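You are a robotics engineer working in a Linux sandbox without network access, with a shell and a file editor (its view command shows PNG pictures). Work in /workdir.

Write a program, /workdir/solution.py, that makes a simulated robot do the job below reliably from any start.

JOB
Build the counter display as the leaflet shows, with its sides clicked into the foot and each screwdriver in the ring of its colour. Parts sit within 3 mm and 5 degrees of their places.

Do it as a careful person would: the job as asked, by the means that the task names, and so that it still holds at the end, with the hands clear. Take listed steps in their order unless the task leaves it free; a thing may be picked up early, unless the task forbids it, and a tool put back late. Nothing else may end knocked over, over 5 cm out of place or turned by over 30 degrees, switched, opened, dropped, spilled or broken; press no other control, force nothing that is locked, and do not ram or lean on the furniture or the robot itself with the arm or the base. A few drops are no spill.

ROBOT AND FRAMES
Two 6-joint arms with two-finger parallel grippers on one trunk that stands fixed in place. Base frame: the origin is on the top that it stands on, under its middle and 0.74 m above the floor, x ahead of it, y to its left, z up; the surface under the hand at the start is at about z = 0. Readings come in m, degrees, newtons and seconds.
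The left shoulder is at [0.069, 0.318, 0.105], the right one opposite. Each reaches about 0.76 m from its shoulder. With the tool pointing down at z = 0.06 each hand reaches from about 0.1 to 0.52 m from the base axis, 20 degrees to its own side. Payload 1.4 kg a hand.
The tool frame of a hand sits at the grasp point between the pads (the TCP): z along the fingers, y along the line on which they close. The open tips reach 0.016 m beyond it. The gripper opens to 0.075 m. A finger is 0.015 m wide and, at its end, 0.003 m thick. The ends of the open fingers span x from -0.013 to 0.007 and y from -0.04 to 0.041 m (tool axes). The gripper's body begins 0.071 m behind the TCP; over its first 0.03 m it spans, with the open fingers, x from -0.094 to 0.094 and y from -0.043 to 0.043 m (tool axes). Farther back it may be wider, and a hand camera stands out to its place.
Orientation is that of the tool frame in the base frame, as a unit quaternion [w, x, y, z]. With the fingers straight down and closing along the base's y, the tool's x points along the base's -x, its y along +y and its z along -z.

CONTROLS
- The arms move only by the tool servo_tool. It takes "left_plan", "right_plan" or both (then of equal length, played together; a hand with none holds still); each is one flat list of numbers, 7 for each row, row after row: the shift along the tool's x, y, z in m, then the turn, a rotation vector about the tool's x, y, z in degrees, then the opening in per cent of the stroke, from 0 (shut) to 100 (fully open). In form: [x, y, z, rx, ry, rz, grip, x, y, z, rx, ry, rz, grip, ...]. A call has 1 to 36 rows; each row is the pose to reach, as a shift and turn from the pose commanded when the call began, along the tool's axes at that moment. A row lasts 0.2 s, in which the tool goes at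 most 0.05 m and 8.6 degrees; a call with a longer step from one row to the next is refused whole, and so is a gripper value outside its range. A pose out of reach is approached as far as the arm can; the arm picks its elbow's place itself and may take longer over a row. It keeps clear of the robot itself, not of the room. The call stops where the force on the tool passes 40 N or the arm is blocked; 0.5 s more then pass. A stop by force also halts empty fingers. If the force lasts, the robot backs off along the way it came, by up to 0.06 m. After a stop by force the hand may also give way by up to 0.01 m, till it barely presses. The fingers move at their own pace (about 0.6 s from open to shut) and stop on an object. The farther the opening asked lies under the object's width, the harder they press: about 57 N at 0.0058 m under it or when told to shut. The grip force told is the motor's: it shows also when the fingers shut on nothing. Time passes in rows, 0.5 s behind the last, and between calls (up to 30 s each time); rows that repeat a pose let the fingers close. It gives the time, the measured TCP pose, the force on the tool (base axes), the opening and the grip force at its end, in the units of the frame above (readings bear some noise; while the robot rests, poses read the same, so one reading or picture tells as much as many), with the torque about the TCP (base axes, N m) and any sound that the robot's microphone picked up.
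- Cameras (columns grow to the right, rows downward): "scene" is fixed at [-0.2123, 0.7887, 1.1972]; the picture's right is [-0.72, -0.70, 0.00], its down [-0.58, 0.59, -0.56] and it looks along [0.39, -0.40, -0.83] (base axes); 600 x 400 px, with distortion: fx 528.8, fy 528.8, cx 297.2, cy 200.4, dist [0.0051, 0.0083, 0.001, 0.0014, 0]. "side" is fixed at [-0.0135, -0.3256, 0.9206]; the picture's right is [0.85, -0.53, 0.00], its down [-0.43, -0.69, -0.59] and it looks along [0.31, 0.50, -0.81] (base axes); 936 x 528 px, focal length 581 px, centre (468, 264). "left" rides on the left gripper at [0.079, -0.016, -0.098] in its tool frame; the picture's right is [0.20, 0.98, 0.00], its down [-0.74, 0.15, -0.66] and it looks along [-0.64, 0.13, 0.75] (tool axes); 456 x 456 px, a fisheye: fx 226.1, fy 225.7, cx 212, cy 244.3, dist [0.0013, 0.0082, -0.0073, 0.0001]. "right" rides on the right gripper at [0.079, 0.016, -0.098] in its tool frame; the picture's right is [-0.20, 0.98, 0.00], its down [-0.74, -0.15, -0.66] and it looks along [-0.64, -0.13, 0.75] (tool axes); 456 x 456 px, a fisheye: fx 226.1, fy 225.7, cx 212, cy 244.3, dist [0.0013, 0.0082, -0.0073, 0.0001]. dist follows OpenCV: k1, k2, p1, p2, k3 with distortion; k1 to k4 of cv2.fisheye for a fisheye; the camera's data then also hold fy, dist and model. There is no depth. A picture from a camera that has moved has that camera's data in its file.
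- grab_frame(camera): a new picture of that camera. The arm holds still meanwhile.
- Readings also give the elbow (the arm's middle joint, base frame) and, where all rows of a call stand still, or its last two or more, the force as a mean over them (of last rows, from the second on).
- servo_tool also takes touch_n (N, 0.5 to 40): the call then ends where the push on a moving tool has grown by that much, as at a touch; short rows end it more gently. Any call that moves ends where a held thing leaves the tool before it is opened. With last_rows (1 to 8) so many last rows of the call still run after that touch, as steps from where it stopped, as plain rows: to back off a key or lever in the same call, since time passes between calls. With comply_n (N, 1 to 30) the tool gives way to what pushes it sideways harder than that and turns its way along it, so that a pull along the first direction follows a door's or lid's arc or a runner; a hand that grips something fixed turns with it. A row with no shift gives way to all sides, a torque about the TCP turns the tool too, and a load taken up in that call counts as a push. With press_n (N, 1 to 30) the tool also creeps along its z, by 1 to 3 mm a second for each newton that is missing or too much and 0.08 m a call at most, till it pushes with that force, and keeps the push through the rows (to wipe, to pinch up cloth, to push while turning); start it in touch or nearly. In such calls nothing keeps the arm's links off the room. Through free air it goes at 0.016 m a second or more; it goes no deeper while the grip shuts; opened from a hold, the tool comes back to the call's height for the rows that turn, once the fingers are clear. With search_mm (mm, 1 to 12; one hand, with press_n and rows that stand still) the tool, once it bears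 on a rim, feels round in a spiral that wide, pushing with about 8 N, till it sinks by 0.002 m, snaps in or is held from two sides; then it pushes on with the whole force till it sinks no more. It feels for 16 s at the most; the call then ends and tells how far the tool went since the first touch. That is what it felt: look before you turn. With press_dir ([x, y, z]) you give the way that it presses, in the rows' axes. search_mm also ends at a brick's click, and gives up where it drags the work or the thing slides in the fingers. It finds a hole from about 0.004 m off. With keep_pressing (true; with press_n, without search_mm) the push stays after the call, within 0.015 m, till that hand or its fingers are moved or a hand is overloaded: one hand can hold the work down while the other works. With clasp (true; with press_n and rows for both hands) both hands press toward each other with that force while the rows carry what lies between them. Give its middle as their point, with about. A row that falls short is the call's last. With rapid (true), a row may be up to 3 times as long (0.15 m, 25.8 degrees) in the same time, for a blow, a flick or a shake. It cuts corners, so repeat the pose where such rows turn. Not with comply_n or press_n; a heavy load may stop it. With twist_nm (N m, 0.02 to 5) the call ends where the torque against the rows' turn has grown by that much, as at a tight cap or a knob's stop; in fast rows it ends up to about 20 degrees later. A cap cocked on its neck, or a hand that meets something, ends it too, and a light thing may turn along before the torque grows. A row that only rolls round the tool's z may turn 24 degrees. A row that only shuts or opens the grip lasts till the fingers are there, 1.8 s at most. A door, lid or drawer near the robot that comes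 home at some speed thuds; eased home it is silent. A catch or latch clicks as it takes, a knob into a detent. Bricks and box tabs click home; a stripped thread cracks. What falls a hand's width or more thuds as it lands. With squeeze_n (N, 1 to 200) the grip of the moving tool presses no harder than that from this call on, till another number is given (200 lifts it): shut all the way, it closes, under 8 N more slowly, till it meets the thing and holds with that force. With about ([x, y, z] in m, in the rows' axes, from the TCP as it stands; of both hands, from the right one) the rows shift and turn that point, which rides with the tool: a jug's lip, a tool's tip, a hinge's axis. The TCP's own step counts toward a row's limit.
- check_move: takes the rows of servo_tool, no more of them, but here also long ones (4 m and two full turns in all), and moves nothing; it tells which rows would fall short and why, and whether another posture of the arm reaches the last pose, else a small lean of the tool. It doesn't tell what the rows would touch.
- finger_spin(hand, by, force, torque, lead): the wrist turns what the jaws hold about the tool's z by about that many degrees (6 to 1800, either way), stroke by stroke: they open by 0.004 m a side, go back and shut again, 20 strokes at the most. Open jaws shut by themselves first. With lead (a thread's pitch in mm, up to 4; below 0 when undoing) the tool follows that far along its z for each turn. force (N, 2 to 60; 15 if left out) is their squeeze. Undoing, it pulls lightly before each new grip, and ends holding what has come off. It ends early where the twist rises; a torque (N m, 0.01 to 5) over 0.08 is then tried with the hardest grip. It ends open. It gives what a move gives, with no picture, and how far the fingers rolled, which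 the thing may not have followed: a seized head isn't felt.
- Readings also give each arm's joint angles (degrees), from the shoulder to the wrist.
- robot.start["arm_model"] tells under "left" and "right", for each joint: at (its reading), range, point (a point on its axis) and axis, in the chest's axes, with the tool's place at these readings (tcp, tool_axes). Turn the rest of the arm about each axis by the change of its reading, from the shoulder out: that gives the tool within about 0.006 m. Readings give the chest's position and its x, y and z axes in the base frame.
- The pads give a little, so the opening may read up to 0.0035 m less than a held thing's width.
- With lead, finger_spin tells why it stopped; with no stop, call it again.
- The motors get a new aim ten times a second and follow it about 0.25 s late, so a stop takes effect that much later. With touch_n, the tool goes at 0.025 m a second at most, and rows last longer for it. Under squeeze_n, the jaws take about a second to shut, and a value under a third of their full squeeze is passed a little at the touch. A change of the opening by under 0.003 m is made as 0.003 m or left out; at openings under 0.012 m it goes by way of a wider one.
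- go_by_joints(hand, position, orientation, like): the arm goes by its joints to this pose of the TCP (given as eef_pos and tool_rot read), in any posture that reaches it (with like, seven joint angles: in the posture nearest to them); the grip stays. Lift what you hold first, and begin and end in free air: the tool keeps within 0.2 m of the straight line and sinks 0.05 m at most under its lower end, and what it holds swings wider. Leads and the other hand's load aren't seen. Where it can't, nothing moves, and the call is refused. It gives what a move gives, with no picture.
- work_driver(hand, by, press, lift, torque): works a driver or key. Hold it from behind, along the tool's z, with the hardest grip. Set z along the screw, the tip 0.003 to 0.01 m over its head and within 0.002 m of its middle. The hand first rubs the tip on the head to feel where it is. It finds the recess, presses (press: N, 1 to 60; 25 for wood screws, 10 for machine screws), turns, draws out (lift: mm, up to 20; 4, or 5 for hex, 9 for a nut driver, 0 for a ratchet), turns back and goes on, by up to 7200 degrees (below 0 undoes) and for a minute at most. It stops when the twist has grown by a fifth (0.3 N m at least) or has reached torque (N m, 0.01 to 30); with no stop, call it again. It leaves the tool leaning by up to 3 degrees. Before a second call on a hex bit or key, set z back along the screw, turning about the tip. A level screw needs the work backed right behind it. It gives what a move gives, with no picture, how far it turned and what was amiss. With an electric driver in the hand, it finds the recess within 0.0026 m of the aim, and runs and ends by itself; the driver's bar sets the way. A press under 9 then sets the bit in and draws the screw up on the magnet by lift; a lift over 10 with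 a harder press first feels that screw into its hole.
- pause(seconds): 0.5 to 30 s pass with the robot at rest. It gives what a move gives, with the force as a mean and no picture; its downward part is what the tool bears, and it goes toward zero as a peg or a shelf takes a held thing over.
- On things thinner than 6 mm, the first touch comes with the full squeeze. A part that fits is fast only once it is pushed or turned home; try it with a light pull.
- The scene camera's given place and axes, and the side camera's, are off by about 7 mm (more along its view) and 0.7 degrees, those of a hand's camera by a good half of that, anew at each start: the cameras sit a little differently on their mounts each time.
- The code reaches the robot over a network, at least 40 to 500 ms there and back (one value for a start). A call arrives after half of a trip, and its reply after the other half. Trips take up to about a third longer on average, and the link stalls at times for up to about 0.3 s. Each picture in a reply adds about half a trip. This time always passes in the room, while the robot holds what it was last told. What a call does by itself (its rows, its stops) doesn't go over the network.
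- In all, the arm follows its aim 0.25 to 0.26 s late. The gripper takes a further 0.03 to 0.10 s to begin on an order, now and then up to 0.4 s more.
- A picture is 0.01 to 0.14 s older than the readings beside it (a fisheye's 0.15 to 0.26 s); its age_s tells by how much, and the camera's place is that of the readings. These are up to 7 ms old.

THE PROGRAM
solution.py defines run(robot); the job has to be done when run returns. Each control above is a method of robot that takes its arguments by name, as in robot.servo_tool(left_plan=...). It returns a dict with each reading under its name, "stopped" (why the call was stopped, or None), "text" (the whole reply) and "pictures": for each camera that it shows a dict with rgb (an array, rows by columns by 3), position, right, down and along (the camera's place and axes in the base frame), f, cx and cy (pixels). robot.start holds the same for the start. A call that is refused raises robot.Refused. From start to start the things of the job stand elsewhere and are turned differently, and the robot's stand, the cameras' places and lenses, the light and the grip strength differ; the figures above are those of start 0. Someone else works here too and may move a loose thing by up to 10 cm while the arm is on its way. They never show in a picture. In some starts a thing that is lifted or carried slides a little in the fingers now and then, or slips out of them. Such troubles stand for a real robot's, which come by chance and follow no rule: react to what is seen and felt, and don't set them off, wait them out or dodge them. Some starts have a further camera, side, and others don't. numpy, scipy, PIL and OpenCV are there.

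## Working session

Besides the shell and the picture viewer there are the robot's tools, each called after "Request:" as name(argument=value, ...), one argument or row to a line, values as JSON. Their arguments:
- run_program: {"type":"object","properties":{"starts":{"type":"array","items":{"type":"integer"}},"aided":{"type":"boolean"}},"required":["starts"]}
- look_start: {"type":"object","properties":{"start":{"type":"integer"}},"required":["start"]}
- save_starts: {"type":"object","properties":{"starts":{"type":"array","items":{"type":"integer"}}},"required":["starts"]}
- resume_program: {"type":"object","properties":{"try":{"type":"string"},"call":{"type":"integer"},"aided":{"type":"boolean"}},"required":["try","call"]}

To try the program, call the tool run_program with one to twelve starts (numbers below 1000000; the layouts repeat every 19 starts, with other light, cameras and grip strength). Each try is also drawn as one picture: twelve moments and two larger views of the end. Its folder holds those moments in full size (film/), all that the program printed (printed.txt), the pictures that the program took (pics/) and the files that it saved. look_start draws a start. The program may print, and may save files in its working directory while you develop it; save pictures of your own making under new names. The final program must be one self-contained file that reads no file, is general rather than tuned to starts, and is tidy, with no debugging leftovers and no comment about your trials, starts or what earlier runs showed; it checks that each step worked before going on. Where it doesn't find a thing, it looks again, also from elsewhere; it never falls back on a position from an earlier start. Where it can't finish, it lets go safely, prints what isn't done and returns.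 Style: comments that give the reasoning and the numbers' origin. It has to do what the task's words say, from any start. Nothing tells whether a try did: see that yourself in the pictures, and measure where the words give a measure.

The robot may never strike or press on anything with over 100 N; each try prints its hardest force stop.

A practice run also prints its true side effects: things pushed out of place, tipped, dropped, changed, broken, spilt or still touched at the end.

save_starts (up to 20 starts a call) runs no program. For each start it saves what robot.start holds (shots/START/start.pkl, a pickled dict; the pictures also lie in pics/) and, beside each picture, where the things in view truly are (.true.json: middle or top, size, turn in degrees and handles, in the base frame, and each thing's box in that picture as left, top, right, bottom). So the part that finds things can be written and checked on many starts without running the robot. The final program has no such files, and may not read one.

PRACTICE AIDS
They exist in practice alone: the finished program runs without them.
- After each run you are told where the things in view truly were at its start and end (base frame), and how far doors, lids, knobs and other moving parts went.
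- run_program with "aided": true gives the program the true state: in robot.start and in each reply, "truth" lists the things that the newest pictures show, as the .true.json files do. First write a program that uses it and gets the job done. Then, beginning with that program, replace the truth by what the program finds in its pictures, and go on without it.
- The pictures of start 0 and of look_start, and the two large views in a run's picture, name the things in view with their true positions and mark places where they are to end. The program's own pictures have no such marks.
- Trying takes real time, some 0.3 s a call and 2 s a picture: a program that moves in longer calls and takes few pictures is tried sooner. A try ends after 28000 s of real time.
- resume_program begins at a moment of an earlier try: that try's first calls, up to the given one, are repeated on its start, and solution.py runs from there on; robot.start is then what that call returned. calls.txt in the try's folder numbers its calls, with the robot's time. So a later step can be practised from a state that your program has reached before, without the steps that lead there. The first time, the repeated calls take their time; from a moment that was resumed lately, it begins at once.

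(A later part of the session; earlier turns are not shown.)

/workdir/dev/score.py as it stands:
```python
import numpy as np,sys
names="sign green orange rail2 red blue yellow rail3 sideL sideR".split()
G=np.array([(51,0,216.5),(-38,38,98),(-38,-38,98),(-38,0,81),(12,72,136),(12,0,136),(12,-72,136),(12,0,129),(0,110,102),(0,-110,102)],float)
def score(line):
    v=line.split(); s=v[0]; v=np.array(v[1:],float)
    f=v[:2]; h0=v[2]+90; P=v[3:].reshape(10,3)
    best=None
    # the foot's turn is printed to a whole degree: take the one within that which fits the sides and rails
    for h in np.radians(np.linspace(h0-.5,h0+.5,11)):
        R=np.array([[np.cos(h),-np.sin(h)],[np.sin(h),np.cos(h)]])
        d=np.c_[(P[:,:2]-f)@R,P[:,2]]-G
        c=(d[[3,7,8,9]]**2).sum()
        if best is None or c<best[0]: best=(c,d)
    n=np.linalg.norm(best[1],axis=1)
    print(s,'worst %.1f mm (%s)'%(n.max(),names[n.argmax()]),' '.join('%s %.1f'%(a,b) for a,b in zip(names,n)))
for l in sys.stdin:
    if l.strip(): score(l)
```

Request:
run_program(
  starts=[238,239,240,241,242,243,244,245,246,247,248,249],
)

```text
start 238: the program ran to its end; ended at 1158 s after 512 calls; force stops 0; side effects: none; picture: runs/079_start238/film.png
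truly, at the start (base frame, m): display foot middle [0.295, 0.165, 0.013], turned -90.0 degrees; display sign middle [0.323, -0.206, 0.06], turned 0.0 degrees; green stubby screwdriver middle [0.178, 0.378, 0.013], turned -4.0 degrees; orange stubby screwdriver middle [0.181, 0.497, 0.013], turned -3.0 degrees; two-hole rail middle [0.159, 0.177, 0.007], turned -96.0 degrees; red screwdriver middle [0.321, 0.411, 0.013], turned 95.0 degrees; blue screwdriver middle [0.42, 0.497, 0.013], turned 80.0 degrees; yellow screwdriver middle [0.325, 0.355, 0.013], turned 91.0 degrees; three-hole rail middle [0.401, 0.129, 0.007], turned 88.0 degrees; stepped display side middle [0.283, -0.066, 0.101], turned -90.0 degrees; stepped display side middle [0.283, -0.136, 0.101], turned -90.0 degrees; yellow bit holder carton middle [0.195, 0.71, 0.008], turned 5.0 degrees; clear model cover middle [0.375, -0.37, 0.012], turned -90.0 degrees; green grease tin middle [0.345, 0.72, 0.008], turned -90.0 degrees; slotted panel rest middle [0.323, -0.136, 0.013], turned -90.0 degrees; yellow selector cam middle [0.215, -0.273, 0.029], turned -20.0 degrees
truly, at the end (base frame, m): display foot middle [0.295, 0.165, 0.013], turned -90.0 degrees; display sign middle [0.346, 0.164, 0.216], turned 90.0 degrees; green stubby screwdriver middle [0.256, 0.203, 0.098], turned -80.0 degrees; orange stubby screwdriver middle [0.257, 0.126, 0.098], turned -162.0 degrees; two-hole rail middle [0.257, 0.165, 0.081], turned -90.0 degrees; red screwdriver middle [0.306, 0.237, 0.136], turned -143.0 degrees; blue screwdriver middle [0.306, 0.164, 0.136], turned -68.0 degrees; yellow screwdriver middle [0.306, 0.092, 0.136], turned -56.0 degrees; three-hole rail middle [0.307, 0.165, 0.129], turned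 -90.0 degrees; stepped display side middle [0.295, 0.275, 0.102], turned -90.0 degrees; stepped display side middle [0.295, 0.055, 0.102], turned -90.0 degrees; wide bronze bush middle [0.22, -0.45, 0.005], turned -90.0 degrees; toothed ratchet wheel middle [0.225, -0.36, 0.025], turned -90.0 degrees; ratchet model base middle [0.275, -0.62, 0.037], turned -90.0 degrees; yellow bit holder carton middle [0.195, 0.71, 0.008], turned 5.0 degrees; clear model cover middle [0.375, -0.37, 0.012], turned -90.0 degrees
truly, parts that move: brown mailer right inner wall turns from 90 (shut) to 0 (open) degrees: -0 at the start, -0 to -0 on the way, -0 at the end
install: the left arm was held up 18 mm from its aim
install: the left arm was held up 42 mm from its aim
The display is built.

start 239: the program ran to its end; ended at 1500 s after 559 calls; force stops 0; side effects: none; picture: runs/079_start239/film.png
truly, at the start (base frame, m): display foot middle [0.319, -0.048, 0.013], turned -72.0 degrees; display sign middle [0.361, -0.386, 0.06], turned -3.0 degrees; green stubby screwdriver middle [0.156, 0.169, 0.013], turned -15.0 degrees; orange stubby screwdriver middle [0.251, 0.27, 0.013], turned -29.0 degrees; two-hole rail middle [0.153, -0.036, 0.007], turned 102.0 degrees; red screwdriver middle [0.404, 0.225, 0.013], turned 94.0 degrees; blue screwdriver middle [0.459, 0.312, 0.013], turned 81.0 degrees; yellow screwdriver middle [0.37, 0.164, 0.013], turned 90.0 degrees; three-hole rail middle [0.47, -0.008, 0.007], turned -89.0 degrees; stepped display side middle [0.326, -0.238, 0.101], turned -93.0 degrees; stepped display side middle [0.323, -0.314, 0.101], turned -93.0 degrees; slotted panel rest middle [0.364, -0.316, 0.013], turned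 -93.0 degrees; yellow selector cam middle [0.265, -0.473, 0.029], turned -20.0 degrees; green grease tin middle [0.395, 0.52, 0.008], turned -90.0 degrees; yellow bit holder carton middle [0.245, 0.51, 0.008], turned 5.0 degrees; clear model cover middle [0.425, -0.57, 0.012], turned -90.0 degrees
truly, at the end (base frame, m): display foot middle [0.319, -0.048, 0.013], turned -73.0 degrees; display sign middle [0.366, -0.032, 0.216], turned 107.0 degrees; green stubby screwdriver middle [0.272, -0.023, 0.098], turned -155.0 degrees; orange stubby screwdriver middle [0.293, -0.094, 0.098], turned -105.0 degrees; two-hole rail middle [0.282, -0.058, 0.081], turned -73.0 degrees; red screwdriver middle [0.307, 0.026, 0.136], turned -133.0 degrees; blue screwdriver middle [0.33, -0.045, 0.136], turned -95.0 degrees; yellow screwdriver middle [0.351, -0.112, 0.136], turned -108.0 degrees; three-hole rail middle [0.33, -0.044, 0.129], turned -73.0 degrees; stepped display side middle [0.285, 0.057, 0.102], turned -73.0 degrees; stepped display side middle [0.352, -0.153, 0.102], turned -73.0 degrees; yellow selector cam middle [0.265, -0.473, 0.029], turned -20.0 degrees; yellow bit holder carton middle [0.245, 0.51, 0.008], turned 5.0 degrees; toothed ratchet wheel middle [0.275, -0.56, 0.025], turned -90.0 degrees; brown mailer right inner wall middle [0.25, 0.629, 0.002], turned to -0.0 degrees (shut 90.0, open 0.0); brown mailer right wall top middle [0.25, 0.66, 0.002], turned to -0.0 degrees (shut 90.0, open 0.0)
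truly, parts that move: brown mailer right inner wall turns from 90 (shut) to 0 (open) degrees: -0 at the start, -0 to -0 on the way, -0 at the end; brown mailer right wall top turns from 90 (shut) to 0 (open) degrees: -0 at the start, -0 to -0 on the way, -0 at the end; brown mailer right front ear turns from 90 (shut) to 0 (open) degrees: -0 at the start, -0 to -0 on the way, -0 at the end; brown mailer right outer wall turns from 90 (shut) to 0 (open) degrees: -0 at the start, -0 to -0 on the way, -0 at the end
The display is built.

start 240: the program ran to its end; ended at 1321 s after 497 calls; force stops 0; side effects: none; picture: runs/079_start240/film.png
truly, at the start (base frame, m): display foot middle [0.336, 0.272, 0.013], turned -82.0 degrees; display sign middle [0.243, -0.081, 0.06], turned 0.0 degrees; green stubby screwdriver middle [0.13, 0.425, 0.013], turned -23.0 degrees; orange stubby screwdriver middle [0.193, 0.544, 0.013], turned 19.0 degrees; two-hole rail middle [0.202, 0.238, 0.007], turned -89.0 degrees; red screwdriver middle [0.376, 0.531, 0.013], turned 89.0 degrees; blue screwdriver middle [0.393, 0.589, 0.013], turned 85.0 degrees; yellow screwdriver middle [0.405, 0.468, 0.013], turned 95.0 degrees; three-hole rail middle [0.471, 0.24, 0.007], turned -89.0 degrees; stepped display side middle [0.203, 0.059, 0.101], turned -90.0 degrees; stepped display side middle [0.203, -0.011, 0.101], turned -90.0 degrees; clear model cover middle [0.425, -0.27, 0.012], turned -90.0 degrees; toothed ratchet wheel middle [0.275, -0.26, 0.025], turned -90.0 degrees; wide bronze bush middle [0.27, -0.35, 0.005], turned -90.0 degrees; yellow selector cam middle [0.265, -0.173, 0.029], turned -20.0 degrees; display leaflet middle [0.616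, 0.215, 0.133], turned -89.0 degrees
truly, at the end (base frame, m): display foot middle [0.336, 0.272, 0.013], turned -82.0 degrees; display sign middle [0.386, 0.278, 0.216], turned -83.0 degrees; green stubby screwdriver middle [0.294, 0.305, 0.098], turned -54.0 degrees; orange stubby screwdriver middle [0.303, 0.231, 0.098], turned -76.0 degrees; two-hole rail middle [0.298, 0.268, 0.081], turned -82.0 degrees; red screwdriver middle [0.339, 0.345, 0.136], turned -115.0 degrees; blue screwdriver middle [0.348, 0.273, 0.136], turned -135.0 degrees; yellow screwdriver middle [0.358, 0.203, 0.136], turned -74.0 degrees; three-hole rail middle [0.348, 0.274, 0.129], turned -82.0 degrees; stepped display side middle [0.321, 0.381, 0.102], turned -82.0 degrees; stepped display side middle [0.35, 0.163, 0.102], turned -83.0 degrees; ratchet model base middle [0.325, -0.52, 0.037], turned -90.0 degrees; wide bronze bush middle [0.27, -0.35, 0.005], turned -90.0 degrees; toothed ratchet wheel middle [0.275, -0.26, 0.025], turned -90.0 degrees; green model pawl middle [0.317, -0.723, 0.011], turned -82.0 degrees; clear model cover middle [0.425, -0.27, 0.012], turned -90.0 degrees
truly, parts that move: brown mailer right inner wall turns from 90 (shut) to 0 (open) degrees: -0 at the start, -0 to -0 on the way, -0 at the end
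The display is built.

start 241: the program ran to its end; ended at 1247 s after 525 calls; force stops 0; side effects: none; picture: runs/079_start241/film.png
truly, at the start (base frame, m): display foot middle [0.326, 0.246, 0.013], turned -90.0 degrees; display sign middle [0.303, -0.102, 0.06], turned 3.0 degrees; green stubby screwdriver middle [0.181, 0.433, 0.013], turned 3.0 degrees; orange stubby screwdriver middle [0.167, 0.562, 0.013], turned -15.0 degrees; two-hole rail middle [0.176, 0.23, 0.007], turned -78.0 degrees; red screwdriver middle [0.366, 0.51, 0.013], turned 90.0 degrees; blue screwdriver middle [0.461, 0.584, 0.013], turned 104.0 degrees; yellow screwdriver middle [0.372, 0.438, 0.013], turned 94.0 degrees; three-hole rail middle [0.452, 0.267, 0.007], turned 91.0 degrees; stepped display side middle [0.254, 0.035, 0.101], turned -87.0 degrees; stepped display side middle [0.258, -0.035, 0.101], turned -87.0 degrees; clear model cover middle [0.425, -0.27, 0.012], turned -90.0 degrees; toothed ratchet wheel middle [0.275, -0.26, 0.025], turned -90.0 degrees; wide bronze bush middle [0.27, -0.35, 0.005], turned -90.0 degrees; yellow selector cam middle [0.265, -0.173, 0.029], turned -20.0 degrees; yellow bit holder carton middle [0.245, 0.81, 0.008], turned 5.0 degrees
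truly, at the end (base frame, m): display foot middle [0.326, 0.246, 0.013], turned -90.0 degrees; display sign middle [0.377, 0.247, 0.216], turned -90.0 degrees; green stubby screwdriver middle [0.288, 0.285, 0.098], turned -131.0 degrees; orange stubby screwdriver middle [0.287, 0.209, 0.098], turned -82.0 degrees; two-hole rail middle [0.288, 0.247, 0.081], turned -90.0 degrees; red screwdriver middle [0.337, 0.318, 0.136], turned -127.0 degrees; blue screwdriver middle [0.337, 0.248, 0.136], turned -145.0 degrees; yellow screwdriver middle [0.337, 0.176, 0.136], turned -151.0 degrees; three-hole rail middle [0.338, 0.247, 0.129], turned -90.0 degrees; stepped display side middle [0.326, 0.356, 0.102], turned -90.0 degrees; stepped display side middle [0.327, 0.136, 0.102], turned -90.0 degrees; ratchet model base middle [0.325, -0.52, 0.037], turned -90.0 degrees; wide bronze bush middle [0.27, -0.35, 0.005], turned -90.0 degrees; toothed ratchet wheel middle [0.275, -0.26, 0.025], turned -90.0 degrees; green model pawl middle [0.317, -0.723, 0.011], turned -82.0 degrees; clear model cover middle [0.425, -0.27, 0.012], turned -90.0 degrees
truly, parts that move: brown mailer right inner wall turns from 90 (shut) to 0 (open) degrees: -0 at the start, -0 to -0 on the way, -0 at the end
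The display is built.

start 242: the program ran to its end; ended at 1189 s after 562 calls; force stops 0; side effects: none; picture: runs/079_start242/film.png
truly, at the start (base frame, m): display foot middle [0.351, 0.12, 0.013], turned -92.0 degrees; display sign middle [0.309, -0.253, 0.06], turned 3.0 degrees; green stubby screwdriver middle [0.208, 0.296, 0.013], turned -17.0 degrees; orange stubby screwdriver middle [0.132, 0.444, 0.013], turned 3.0 degrees; two-hole rail middle [0.208, 0.092, 0.007], turned -76.0 degrees; red screwdriver middle [0.382, 0.372, 0.013], turned 93.0 degrees; blue screwdriver middle [0.375, 0.449, 0.013], turned 100.0 degrees; yellow screwdriver middle [0.382, 0.321, 0.013], turned 91.0 degrees; three-hole rail middle [0.465, 0.115, 0.007], turned -90.0 degrees; stepped display side middle [0.261, -0.116, 0.101], turned -87.0 degrees; stepped display side middle [0.265, -0.186, 0.101], turned -87.0 degrees; yellow selector cam middle [0.265, -0.323, 0.029], turned -20.0 degrees; clear model cover middle [0.425, -0.42, 0.012], turned -90.0 degrees; slotted panel rest middle [0.305, -0.183, 0.013], turned -87.0 degrees; toothed ratchet wheel middle [0.275, -0.41, 0.025], turned -90.0 degrees; display leaflet middle [0.603, 0.138, 0.133], turned -89.0 degrees
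truly, at the end (base frame, m): display foot middle [0.351, 0.12, 0.013], turned -92.0 degrees; display sign middle [0.401, 0.119, 0.216], turned 88.0 degrees; green stubby screwdriver middle [0.314, 0.159, 0.098], turned -93.0 degrees; orange stubby screwdriver middle [0.311, 0.083, 0.098], turned -105.0 degrees; two-hole rail middle [0.313, 0.121, 0.081], turned -92.0 degrees; red screwdriver middle [0.364, 0.191, 0.136], turned -162.0 degrees; blue screwdriver middle [0.362, 0.12, 0.136], turned -63.0 degrees; yellow screwdriver middle [0.36, 0.048, 0.136], turned -154.0 degrees; three-hole rail middle [0.362, 0.12, 0.129], turned -92.0 degrees; stepped display side middle [0.354, 0.23, 0.102], turned -91.0 degrees; stepped display side middle [0.348, 0.01, 0.102], turned -92.0 degrees; wide bronze bush middle [0.27, -0.5, 0.005], turned -90.0 degrees; toothed ratchet wheel middle [0.275, -0.41, 0.025], turned -90.0 degrees; yellow selector cam middle [0.265, -0.323, 0.029], turned -20.0 degrees; clear model cover middle [0.425, -0.42, 0.012], turned -90.0 degrees; yellow bit holder carton middle [0.245, 0.66, 0.008], turned 5.0 degrees
truly, parts that move: brown mailer right inner wall turns from 90 (shut) to 0 (open) degrees: -0 at the start, -0 to -0 on the way, -0 at the end; brown mailer right wall top turns from 90 (shut) to 0 (open) degrees: -0 at the start, -0 to -0 on the way, -0 at the end
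The display is built.

start 243: the program ran to its end; ended at 1344 s after 497 calls; force stops 0; side effects: none; picture: runs/079_start243/film.png
truly, at the start (base frame, m): display foot middle [0.331, 0.259, 0.013], turned -95.0 degrees; display sign middle [0.325, -0.119, 0.06], turned -1.0 degrees; green stubby screwdriver middle [0.153, 0.468, 0.013], turned -18.0 degrees; orange stubby screwdriver middle [0.23, 0.577, 0.013], turned -8.0 degrees; two-hole rail middle [0.196, 0.218, 0.007], turned -81.0 degrees; red screwdriver middle [0.384, 0.523, 0.013], turned 94.0 degrees; blue screwdriver middle [0.415, 0.61, 0.013], turned 85.0 degrees; yellow screwdriver middle [0.385, 0.454, 0.013], turned 88.0 degrees; three-hole rail middle [0.458, 0.198, 0.007], turned -89.0 degrees; stepped display side middle [0.287, 0.021, 0.101], turned -91.0 degrees; stepped display side middle [0.286, -0.049, 0.101], turned -91.0 degrees; clear model cover middle [0.425, -0.27, 0.012], turned -90.0 degrees; toothed ratchet wheel middle [0.275, -0.26, 0.025], turned -90.0 degrees; wide bronze bush middle [0.27, -0.35, 0.005], turned -90.0 degrees; yellow selector cam middle [0.265, -0.173, 0.029], turned -20.0 degrees; yellow bit holder carton middle [0.245, 0.81, 0.008], turned 5.0 degrees
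truly, at the end (base frame, m): display foot middle [0.331, 0.259, 0.013], turned -95.0 degrees; display sign middle [0.381, 0.253, 0.216], turned -95.0 degrees; green stubby screwdriver middle [0.298, 0.3, 0.098], turned -126.0 degrees; orange stubby screwdriver middle [0.29, 0.224, 0.098], turned -76.0 degrees; two-hole rail middle [0.293, 0.262, 0.081], turned -96.0 degrees; red screwdriver middle [0.349, 0.328, 0.136], turned -133.0 degrees; blue screwdriver middle [0.342, 0.258, 0.136], turned -147.0 degrees; yellow screwdriver middle [0.337, 0.186, 0.136], turned -65.0 degrees; three-hole rail middle [0.343, 0.257, 0.129], turned -95.0 degrees; stepped display side middle [0.342, 0.368, 0.102], turned -96.0 degrees; stepped display side middle [0.321, 0.149, 0.102], turned -95.0 degrees; ratchet model base middle [0.325, -0.52, 0.037], turned -90.0 degrees; wide bronze bush middle [0.27, -0.35, 0.005], turned -90.0 degrees; toothed ratchet wheel middle [0.275, -0.26, 0.025], turned -90.0 degrees; green model pawl middle [0.317, -0.723, 0.011], turned -82.0 degrees; clear model cover middle [0.425, -0.27, 0.012], turned -90.0 degrees
truly, parts that move: brown mailer right inner wall turns from 90 (shut) to 0 (open) degrees: -0 at the start, -0 to -0 on the way, -0 at the end
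The display is built.

start 244: the program ran to its end; ended at 1197 s after 496 calls; force stops 0; side effects: none; picture: runs/079_start244/film.png
truly, at the start (base frame, m): display foot middle [0.35, 0.343, 0.013], turned -94.0 degrees; display sign middle [0.367, 0.009, 0.06], turned 12.0 degrees; green stubby screwdriver middle [0.194, 0.553, 0.013], turned -10.0 degrees; orange stubby screwdriver middle [0.148, 0.678, 0.013], turned -13.0 degrees; two-hole rail middle [0.202, 0.347, 0.007], turned -75.0 degrees; red screwdriver middle [0.381, 0.617, 0.013], turned 88.0 degrees; blue screwdriver middle [0.383, 0.672, 0.013], turned 92.0 degrees; yellow screwdriver middle [0.369, 0.539, 0.013], turned 95.0 degrees; three-hole rail middle [0.478, 0.36, 0.007], turned -94.0 degrees; stepped display side middle [0.298, 0.137, 0.101], turned -78.0 degrees; stepped display side middle [0.313, 0.069, 0.101], turned -78.0 degrees; clear model cover middle [0.425, -0.17, 0.012], turned -90.0 degrees; wide bronze bush middle [0.27, -0.25, 0.005], turned -90.0 degrees; ratchet model base middle [0.325, -0.42, 0.037], turned -90.0 degrees; toothed ratchet wheel middle [0.275, -0.16, 0.025], turned -90.0 degrees; display leaflet middle [0.624, 0.365, 0.133], turned -90.0 degrees
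truly, at the end (base frame, m): display foot middle [0.35, 0.343, 0.013], turned -94.0 degrees; display sign middle [0.401, 0.34, 0.216], turned -94.0 degrees; green stubby screwdriver middle [0.314, 0.382, 0.098], turned -95.0 degrees; orange stubby screwdriver middle [0.31, 0.307, 0.098], turned -125.0 degrees; two-hole rail middle [0.312, 0.345, 0.081], turned -94.0 degrees; red screwdriver middle [0.366, 0.415, 0.136], turned -128.0 degrees; blue screwdriver middle [0.362, 0.342, 0.136], turned -133.0 degrees; yellow screwdriver middle [0.357, 0.27, 0.136], turned -43.0 degrees; three-hole rail middle [0.362, 0.342, 0.129], turned -94.0 degrees; stepped display side middle [0.357, 0.453, 0.102], turned -94.0 degrees; stepped display side middle [0.343, 0.233, 0.102], turned -93.0 degrees; ratchet model base middle [0.325, -0.42, 0.037], turned -90.0 degrees; green model pawl middle [0.317, -0.623, 0.011], turned -82.0 degrees; red model pawl middle [0.323, -0.733, 0.011], turned -98.0 degrees; model leaflet middle [0.624, -0.42, 0.133], turned -90.0 degrees
truly, parts that move: brown mailer right inner wall turns from 90 (shut) to 0 (open) degrees: -0 at the start, -0 to -0 on the way, -0 at the end; brown mailer right wall top turns from 90 (shut) to 0 (open) degrees: -0 at the start, -0 to -0 on the way, -0 at the end
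The display is built.

start 245: the program ran to its end; ended at 1146 s after 512 calls; force stops 0; side effects: none; picture: runs/079_start245/film.png
truly, at the start (base frame, m): display foot middle [0.346, 0.087, 0.013], turned -88.0 degrees; display sign middle [0.333, -0.256, 0.06], turned -2.0 degrees; green stubby screwdriver middle [0.226, 0.275, 0.013], turned -5.0 degrees; orange stubby screwdriver middle [0.147, 0.386, 0.013], turned 39.0 degrees; two-hole rail middle [0.154, 0.098, 0.007], turned 98.0 degrees; red screwdriver middle [0.369, 0.331, 0.013], turned 92.0 degrees; blue screwdriver middle [0.39, 0.412, 0.013], turned 97.0 degrees; yellow screwdriver middle [0.365, 0.254, 0.013], turned 89.0 degrees; three-hole rail middle [0.462, 0.08, 0.007], turned -87.0 degrees; stepped display side middle [0.298, -0.114, 0.101], turned -92.0 degrees; stepped display side middle [0.296, -0.184, 0.101], turned -92.0 degrees; clear model cover middle [0.425, -0.47, 0.012], turned -90.0 degrees; yellow selector cam middle [0.265, -0.373, 0.029], turned -20.0 degrees; toothed ratchet wheel middle [0.275, -0.46, 0.025], turned -90.0 degrees; wide bronze bush middle [0.27, -0.55, 0.005], turned -90.0 degrees; display leaflet middle [0.61, 0.158, 0.133], turned -91.0 degrees
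truly, at the end (base frame, m): display foot middle [0.346, 0.087, 0.013], turned -88.0 degrees; display sign middle [0.396, 0.087, 0.216], turned 92.0 degrees; green stubby screwdriver middle [0.306, 0.123, 0.098], turned -118.0 degrees; orange stubby screwdriver middle [0.309, 0.048, 0.098], turned -148.0 degrees; two-hole rail middle [0.307, 0.086, 0.081], turned -88.0 degrees; red screwdriver middle [0.355, 0.158, 0.136], turned -168.0 degrees; blue screwdriver middle [0.357, 0.087, 0.136], turned -68.0 degrees; yellow screwdriver middle [0.36, 0.015, 0.136], turned -92.0 degrees; three-hole rail middle [0.357, 0.087, 0.129], turned -88.0 degrees; stepped display side middle [0.342, 0.197, 0.102], turned -88.0 degrees; stepped display side middle [0.349, -0.023, 0.102], turned -88.0 degrees; toothed ratchet wheel middle [0.275, -0.46, 0.025], turned -90.0 degrees; yellow selector cam middle [0.265, -0.373, 0.029], turned -20.0 degrees; wide bronze bush middle [0.27, -0.55, 0.005], turned -90.0 degrees; yellow bit holder carton middle [0.245, 0.61, 0.008], turned 5.0 degrees; clear model cover middle [0.425, -0.47, 0.012], turned -90.0 degrees
truly, parts that move: brown mailer right inner wall turns from 90 (shut) to 0 (open) degrees: -0 at the start, -0 to -0 on the way, -0 at the end; brown mailer right wall top turns from 90 (shut) to 0 (open) degrees: -0 at the start, -0 to -0 on the way, -0 at the end; brown mailer right front ear turns from 90 (shut) to 0 (open) degrees: -0 at the start, -0 to -0 on the way, -0 at the end
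install: the orange driver is not where it was
The display is built.

start 246: the program ran to its end; ended at 1640 s after 684 calls; force stops 0; side effects: none; picture: runs/079_start246/film.png
truly, at the start (base frame, m): display foot middle [0.345, -0.036, 0.013], turned 91.0 degrees; display sign middle [0.356, -0.389, 0.06], turned -1.0 degrees; green stubby screwdriver middle [0.137, 0.144, 0.013], turned -17.0 degrees; orange stubby screwdriver middle [0.154, 0.285, 0.013], turned 22.0 degrees; two-hole rail middle [0.144, -0.062, 0.007], turned 72.0 degrees; red screwdriver middle [0.374, 0.214, 0.013], turned 97.0 degrees; blue screwdriver middle [0.411, 0.297, 0.013], turned 106.0 degrees; yellow screwdriver middle [0.366, 0.147, 0.013], turned 93.0 degrees; three-hole rail middle [0.476, -0.019, 0.007], turned -84.0 degrees; stepped display side middle [0.318, -0.248, 0.101], turned -91.0 degrees; stepped display side middle [0.317, -0.318, 0.101], turned -91.0 degrees; slotted panel rest middle [0.357, -0.319, 0.013], turned -91.0 degrees; yellow selector cam middle [0.265, -0.473, 0.029], turned -20.0 degrees; green grease tin middle [0.395, 0.52, 0.008], turned -90.0 degrees; yellow bit holder carton middle [0.245, 0.51, 0.008], turned 5.0 degrees; clear model cover middle [0.425, -0.57, 0.012], turned -90.0 degrees
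truly, at the end (base frame, m): display foot middle [0.316, -0.053, 0.013], turned -102.0 degrees; display sign middle [0.366, -0.063, 0.216], turned 78.0 degrees; green stubby screwdriver middle [0.287, -0.007, 0.098], turned -133.0 degrees; orange stubby screwdriver middle [0.272, -0.082, 0.098], turned -131.0 degrees; two-hole rail middle [0.279, -0.044, 0.081], turned -102.0 degrees; red screwdriver middle [0.342, 0.016, 0.136], turned -163.0 degrees; blue screwdriver middle [0.327, -0.056, 0.136], turned -81.0 degrees; yellow screwdriver middle [0.312, -0.126, 0.136], turned -89.0 degrees; three-hole rail middle [0.328, -0.055, 0.129], turned -102.0 degrees; stepped display side middle [0.339, 0.055, 0.102], turned -102.0 degrees; stepped display side middle [0.294, -0.16, 0.102], turned -102.0 degrees; yellow selector cam middle [0.265, -0.473, 0.029], turned -20.0 degrees; yellow bit holder carton middle [0.245, 0.51, 0.008], turned 5.0 degrees; toothed ratchet wheel middle [0.275, -0.56, 0.025], turned -90.0 degrees; brown mailer right inner wall middle [0.25, 0.629, 0.002], turned to -0.0 degrees (shut 90.0, open 0.0); brown mailer right wall top middle [0.25, 0.66, 0.002], turned to -0.0 degrees (shut 90.0, open 0.0)
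truly, parts that move: brown mailer right inner wall turns from 90 (shut) to 0 (open) degrees: -0 at the start, -0 to -0 on the way, -0 at the end; brown mailer right wall top turns from 90 (shut) to 0 (open) degrees: -0 at the start, -0 to -0 on the way, -0 at the end; brown mailer right front ear turns from 90 (shut) to 0 (open) degrees: -0 at the start, -0 to -0 on the way, -0 at the end; brown mailer right outer wall turns from 90 (shut) to 0 (open) degrees: -0 at the start, -0 to -0 on the way, -0 at the end
The display is built.

start 247: the program ran to its end; ended at 1454 s after 568 calls; force stops 0; side effects: none; picture: runs/079_start247/film.png
truly, at the start (base frame, m): display foot middle [0.331, 0.159, 0.013], turned -79.0 degrees; display sign middle [0.37, -0.194, 0.06], turned 11.0 degrees; green stubby screwdriver middle [0.22, 0.363, 0.013], turned -1.0 degrees; orange stubby screwdriver middle [0.157, 0.452, 0.013], turned 7.0 degrees; two-hole rail middle [0.151, 0.21, 0.007], turned 96.0 degrees; red screwdriver middle [0.366, 0.425, 0.013], turned 92.0 degrees; blue screwdriver middle [0.466, 0.491, 0.013], turned 89.0 degrees; yellow screwdriver middle [0.4, 0.356, 0.013], turned 95.0 degrees; three-hole rail middle [0.489, 0.133, 0.007], turned -88.0 degrees; stepped display side middle [0.304, -0.064, 0.101], turned -79.0 degrees; stepped display side middle [0.318, -0.133, 0.101], turned -79.0 degrees; yellow bit holder carton middle [0.245, 0.71, 0.008], turned 5.0 degrees; clear model cover middle [0.425, -0.37, 0.012], turned -90.0 degrees; yellow selector cam middle [0.265, -0.273, 0.029], turned -20.0 degrees; toothed ratchet wheel middle [0.275, -0.36, 0.025], turned -90.0 degrees; slotted panel rest middle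 [0.357, -0.125, 0.013], turned -79.0 degrees
truly, at the end (base frame, m): display foot middle [0.264, 0.16, 0.013], turned -80.0 degrees; display sign middle [0.313, 0.169, 0.216], turned 100.0 degrees; green stubby screwdriver middle [0.218, 0.191, 0.098], turned -92.0 degrees; orange stubby screwdriver middle [0.232, 0.116, 0.098], turned -112.0 degrees; two-hole rail middle [0.226, 0.153, 0.081], turned -80.0 degrees; red screwdriver middle [0.261, 0.234, 0.136], turned -78.0 degrees; blue screwdriver middle [0.275, 0.163, 0.136], turned -91.0 degrees; yellow screwdriver middle [0.287, 0.092, 0.136], turned -145.0 degrees; three-hole rail middle [0.275, 0.163, 0.129], turned -80.0 degrees; stepped display side middle [0.244, 0.269, 0.102], turned -80.0 degrees; stepped display side middle [0.283, 0.052, 0.102], turned -80.0 degrees; wide bronze bush middle [0.27, -0.45, 0.005], turned -90.0 degrees; toothed ratchet wheel middle [0.275, -0.36, 0.025], turned -90.0 degrees; ratchet model base middle [0.325, -0.62, 0.037], turned -90.0 degrees; yellow selector cam middle [0.265, -0.273, 0.029], turned -20.0 degrees; yellow bit holder carton middle [0.245, 0.71, 0.008], turned 5.0 degrees
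truly, parts that move: brown mailer right inner wall turns from 90 (shut) to 0 (open) degrees: -0 at the start, -0 to -0 on the way, -0 at the end; brown mailer right wall top turns from 90 (shut) to 0 (open) degrees: -0 at the start, -0 to -0 on the way, -0 at the end
The display is built.

start 248: the program ran to its end; ended at 1147 s after 481 calls; force stops 0; side effects: none; picture: runs/079_start248/film.png
truly, at the start (base frame, m): display foot middle [0.326, 0.371, 0.013], turned -96.0 degrees; display sign middle [0.284, 0.012, 0.06], turned -7.0 degrees; green stubby screwdriver middle [0.209, 0.505, 0.013], turned 6.0 degrees; orange stubby screwdriver middle [0.229, 0.685, 0.013], turned 0.0 degrees; two-hole rail middle [0.132, 0.547, 0.007], turned 87.0 degrees; red screwdriver middle [0.369, 0.609, 0.013], turned 92.0 degrees; blue screwdriver middle [0.395, 0.694, 0.013], turned 90.0 degrees; yellow screwdriver middle [0.378, 0.544, 0.013], turned 91.0 degrees; three-hole rail middle [0.458, 0.354, 0.007], turned 91.0 degrees; stepped display side middle [0.261, 0.156, 0.101], turned -97.0 degrees; stepped display side middle [0.253, 0.086, 0.101], turned -97.0 degrees; clear model cover middle [0.425, -0.17, 0.012], turned -90.0 degrees; wide bronze bush middle [0.27, -0.25, 0.005], turned -90.0 degrees; ratchet model base middle [0.325, -0.42, 0.037], turned -90.0 degrees; toothed ratchet wheel middle [0.275, -0.16, 0.025], turned -90.0 degrees; display leaflet middle [0.612, 0.378, 0.133], turned -90.0 degrees
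truly, at the end (base frame, m): display foot middle [0.326, 0.371, 0.013], turned -96.0 degrees; display sign middle [0.376, 0.365, 0.216], turned -96.0 degrees; green stubby screwdriver middle [0.293, 0.412, 0.098], turned -96.0 degrees; orange stubby screwdriver middle [0.285, 0.337, 0.098], turned -117.0 degrees; two-hole rail middle [0.289, 0.374, 0.081], turned -96.0 degrees; red screwdriver middle [0.345, 0.44, 0.136], turned -118.0 degrees; blue screwdriver middle [0.337, 0.368, 0.136], turned -126.0 degrees; yellow screwdriver middle [0.331, 0.297, 0.136], turned -160.0 degrees; three-hole rail middle [0.338, 0.369, 0.129], turned -96.0 degrees; stepped display side middle [0.338, 0.48, 0.102], turned -96.0 degrees; stepped display side middle [0.314, 0.261, 0.102], turned -96.0 degrees; ratchet model base middle [0.325, -0.42, 0.037], turned -90.0 degrees; green model pawl middle [0.317, -0.623, 0.011], turned -82.0 degrees; wide bronze bush middle [0.27, -0.25, 0.005], turned -90.0 degrees; red model pawl middle [0.323, -0.733, 0.011], turned -98.0 degrees; toothed ratchet wheel middle [0.275, -0.16, 0.025], turned -90.0 degrees
truly, parts that move: brown mailer right inner wall turns from 90 (shut) to 0 (open) degrees: -0 at the start, -0 to -0 on the way, -0 at the end
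The display is built.

start 249: the program ran to its end; ended at 1415 s after 649 calls; force stops 0; side effects: none; picture: runs/079_start249/film.png
truly, at the start (base frame, m): display foot middle [0.279, 0.293, 0.013], turned 5.0 degrees; display sign middle [0.341, 0.0, 0.06], turned 4.0 degrees; green stubby screwdriver middle [0.232, 0.556, 0.013], turned -17.0 degrees; orange stubby screwdriver middle [0.23, 0.689, 0.013], turned -7.0 degrees; two-hole rail middle [0.133, 0.521, 0.007], turned 80.0 degrees; red screwdriver middle [0.395, 0.625, 0.013], turned 86.0 degrees; blue screwdriver middle [0.368, 0.684, 0.013], turned 91.0 degrees; yellow screwdriver middle [0.38, 0.56, 0.013], turned 91.0 degrees; three-hole rail middle [0.463, 0.376, 0.007], turned -92.0 degrees; stepped display side middle [0.292, 0.138, 0.101], turned -86.0 degrees; stepped display side middle [0.296, 0.068, 0.101], turned -86.0 degrees; clear model cover middle [0.425, -0.17, 0.012], turned -90.0 degrees; wide bronze bush middle [0.27, -0.25, 0.005], turned -90.0 degrees; ratchet model base middle [0.325, -0.42, 0.037], turned -90.0 degrees; display leaflet middle [0.609, 0.362, 0.133], turned -89.0 degrees; toothed ratchet wheel middle [0.275, -0.16, 0.025], turned -90.0 degrees
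truly, at the end (base frame, m): display foot middle [0.321, 0.336, 0.013], turned -98.0 degrees; display sign middle [0.371, 0.329, 0.216], turned -98.0 degrees; green stubby screwdriver middle [0.288, 0.38, 0.098], turned -109.0 degrees; orange stubby screwdriver middle [0.278, 0.304, 0.098], turned -129.0 degrees; two-hole rail middle [0.283, 0.342, 0.081], turned -98.0 degrees; red screwdriver middle [0.341, 0.405, 0.136], turned -119.0 degrees; blue screwdriver middle [0.331, 0.334, 0.136], turned -125.0 degrees; yellow screwdriver middle [0.321, 0.264, 0.136], turned -125.0 degrees; three-hole rail middle [0.332, 0.334, 0.129], turned -98.0 degrees; stepped display side middle [0.336, 0.445, 0.102], turned -98.0 degrees; stepped display side middle [0.306, 0.227, 0.102], turned -98.0 degrees; ratchet model base middle [0.325, -0.42, 0.037], turned -90.0 degrees; green model pawl middle [0.317, -0.623, 0.011], turned -82.0 degrees; wide bronze bush middle [0.27, -0.25, 0.005], turned -90.0 degrees; red model pawl middle [0.323, -0.733, 0.011], turned -98.0 degrees; toothed ratchet wheel middle [0.275, -0.16, 0.025], turned -90.0 degrees
truly, parts that move: brown mailer right inner wall turns from 90 (shut) to 0 (open) degrees: -0 at the start, -0 to -0 on the way, -0 at the end
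install: the three-hole rail sits 2.1 mm off its place
The display is built.
```

```bash
cd /workdir; python3 dev/score.py <<'EOF' | cut -c1-60
238 295 165 -90 346 164 216 256 203 98 257 126 98 257 165 81 306 237 136 306 164 136 306 92 136 307 165 129 295 275 102 295 55 102
239 319 -48 -73 366 -32 216 272 -23 98 293 -94 98 282 -58 81 307 26 136 330 -45 136 351 -112 136 330 -44 129 285 57 102 352 -153 102
240 336 272 -82 386 278 216 294 305 98 303 231 98 298 268 81 339 345 136 348 273 136 358 203 136 348 274 129 321 381 102 350 163 102
241 326 246 -90 377 247 216 288 285 98 287 209 98 288 247 81 337 318 136 337 248 136 337 176 136 338 247 129 326 356 102 327 136 102
242 351 120 -92 401 119 216 314 159 98 311 83 98 313 121 81 364 191 136 362 120 136 360 48 136 362 120 129 354 230 102 348 10 102
243 331 259 -95 381 253 216 298 300 98 290 224 98 293 262 81 349 328 136 342 258 136 337 186 136 343 257 129 342 368 102 321 149 102
244 350 343 -94 401 340 216 314 382 98 310 307 98 312 345 81 366 415 136 362 342 136 357 270 136 362 342 129 357 453 102 343 233 102
245 346 87 -88 396 87 216 306 123 98 309 48 98 307 86 81 355 158 136 357 87 136 360 15 136 357 87 129 342 197 102 349 -23 102
246 316 -53 -102 366 -63 216 287 -7 98 272 -82 98 279 -44 81 342 16 136 327 -56 136 312 -126 136 328 -55 129 339 55 102 294 -160 102
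247 264 160 -80 313 169 216 218 191 98 232 116 98 226 153 81 261 234 136 275 163 136 287 92 136 275 163 129 244 269 102 283 52 102
248 326 371 -96 376 365 216 293 412 98 285 337 98 289 374 81 345 440 136 337 368 136 331 297 136 338 369 129 338 480 102 314 261 102
249 321 336 -98 371 329 216 288 380 98 278 304 98 283 342 81 341 405 136 331 334 136 321 264 136 332 334 129 336 445 102 306 227 102
EOF
md5sum solution.py final_079.py; grep -n "pickle\|open(\|/workdir" solution.py; grep -n -i "start [0-9]\|trial \|earlier run\|debug" solution.py
```

```text
238 worst 1.4 mm (blue) sign 1.1 green 1.0 orange 1.0 rail2 
239 worst 2.5 mm (red) sign 1.8 green 0.7 orange 2.0 rail2 1
240 worst 1.7 mm (orange) sign 1.0 green 0.7 orange 1.7 rail
241 worst 2.3 mm (yellow) sign 1.0 green 1.1 orange 1.6 rail
242 worst 1.2 mm (red) sign 1.2 green 0.1 orange 1.0 rail2 0
243 worst 1.7 mm (red) sign 1.5 green 1.3 orange 0.8 rail2 0
244 worst 1.4 mm (green) sign 0.5 green 1.4 orange 0.6 rail2
245 worst 1.9 mm (sign) sign 1.9 green 1.1 orange 0.3 rail2 
246 worst 1.2 mm (red) sign 0.7 green 1.0 orange 1.1 rail2 1
247 worst 2.3 mm (red) sign 1.3 green 1.9 orange 1.3 rail2 0
248 worst 1.9 mm (blue) sign 1.0 green 1.1 orange 0.9 rail2 
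249 worst 2.2 mm (yellow) sign 0.7 green 1.3 orange 0.4 rail
d08da9d30ce88782e62432191bab6bb2  solution.py
d08da9d30ce88782e62432191bab6bb2  final_079.py
695:        world.trial = -gain @ (to_step(inverse(level) @ frame)[2:5] / sigma[2:5])
912:        self.trial = np.zeros(span.stop)
951:        """Moves the trial state till the edges agree, with ever shorter searches. `choose` gives the
967:                self.trial = gain @ (np.concatenate(misses) + rows @ self.trial)
983:            self.trial = np.zeros(len(self.trial))
1009:        self.trial = self.cover @ slope.T @ np.linalg.solve(prior, mean)
1468:            world.trial = np.zeros(len(world.trial))
```

View /workdir/runs/079_start238/film.png

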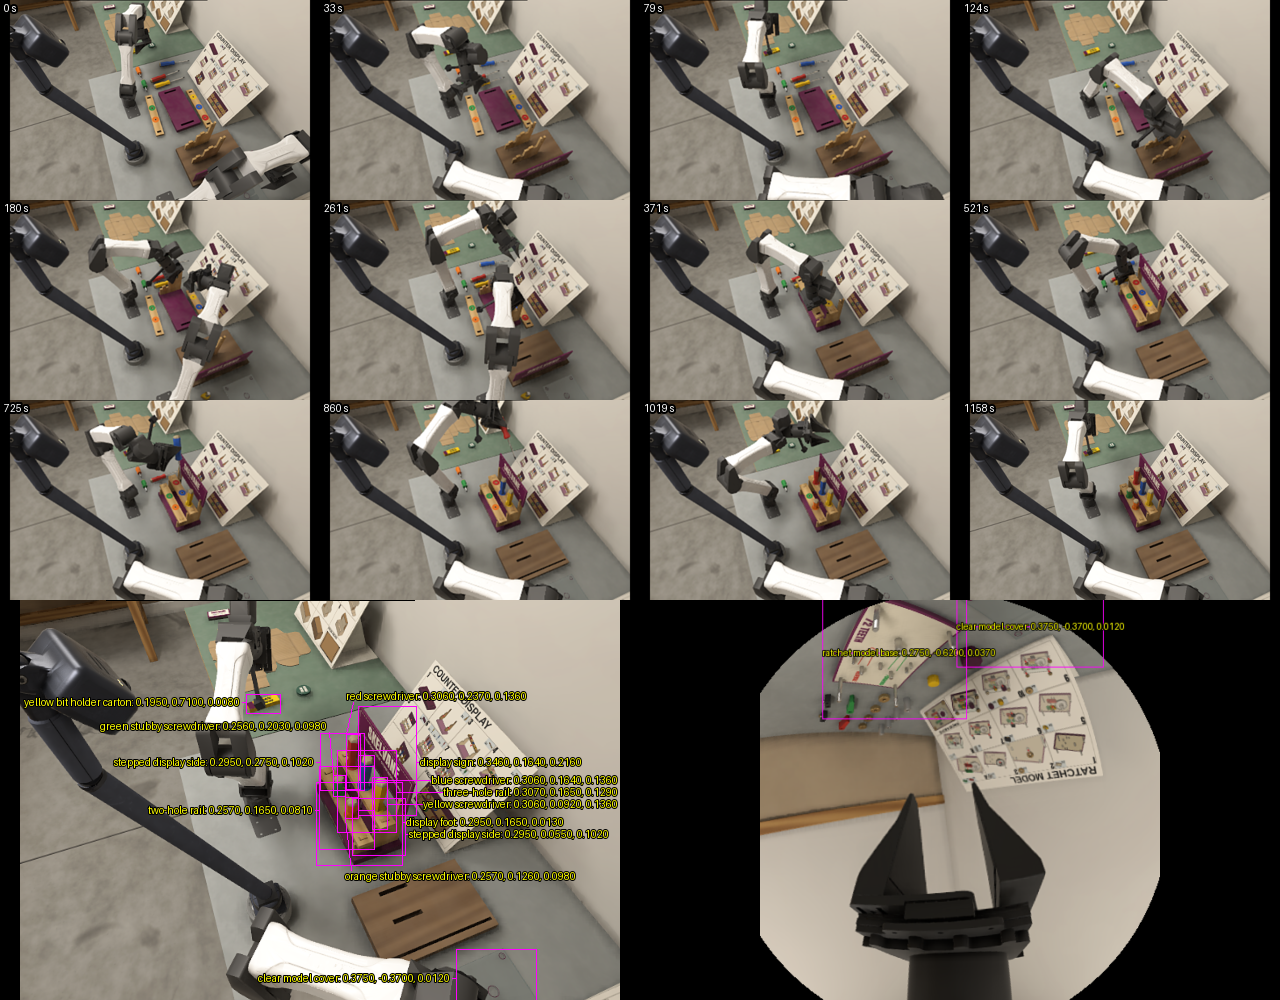

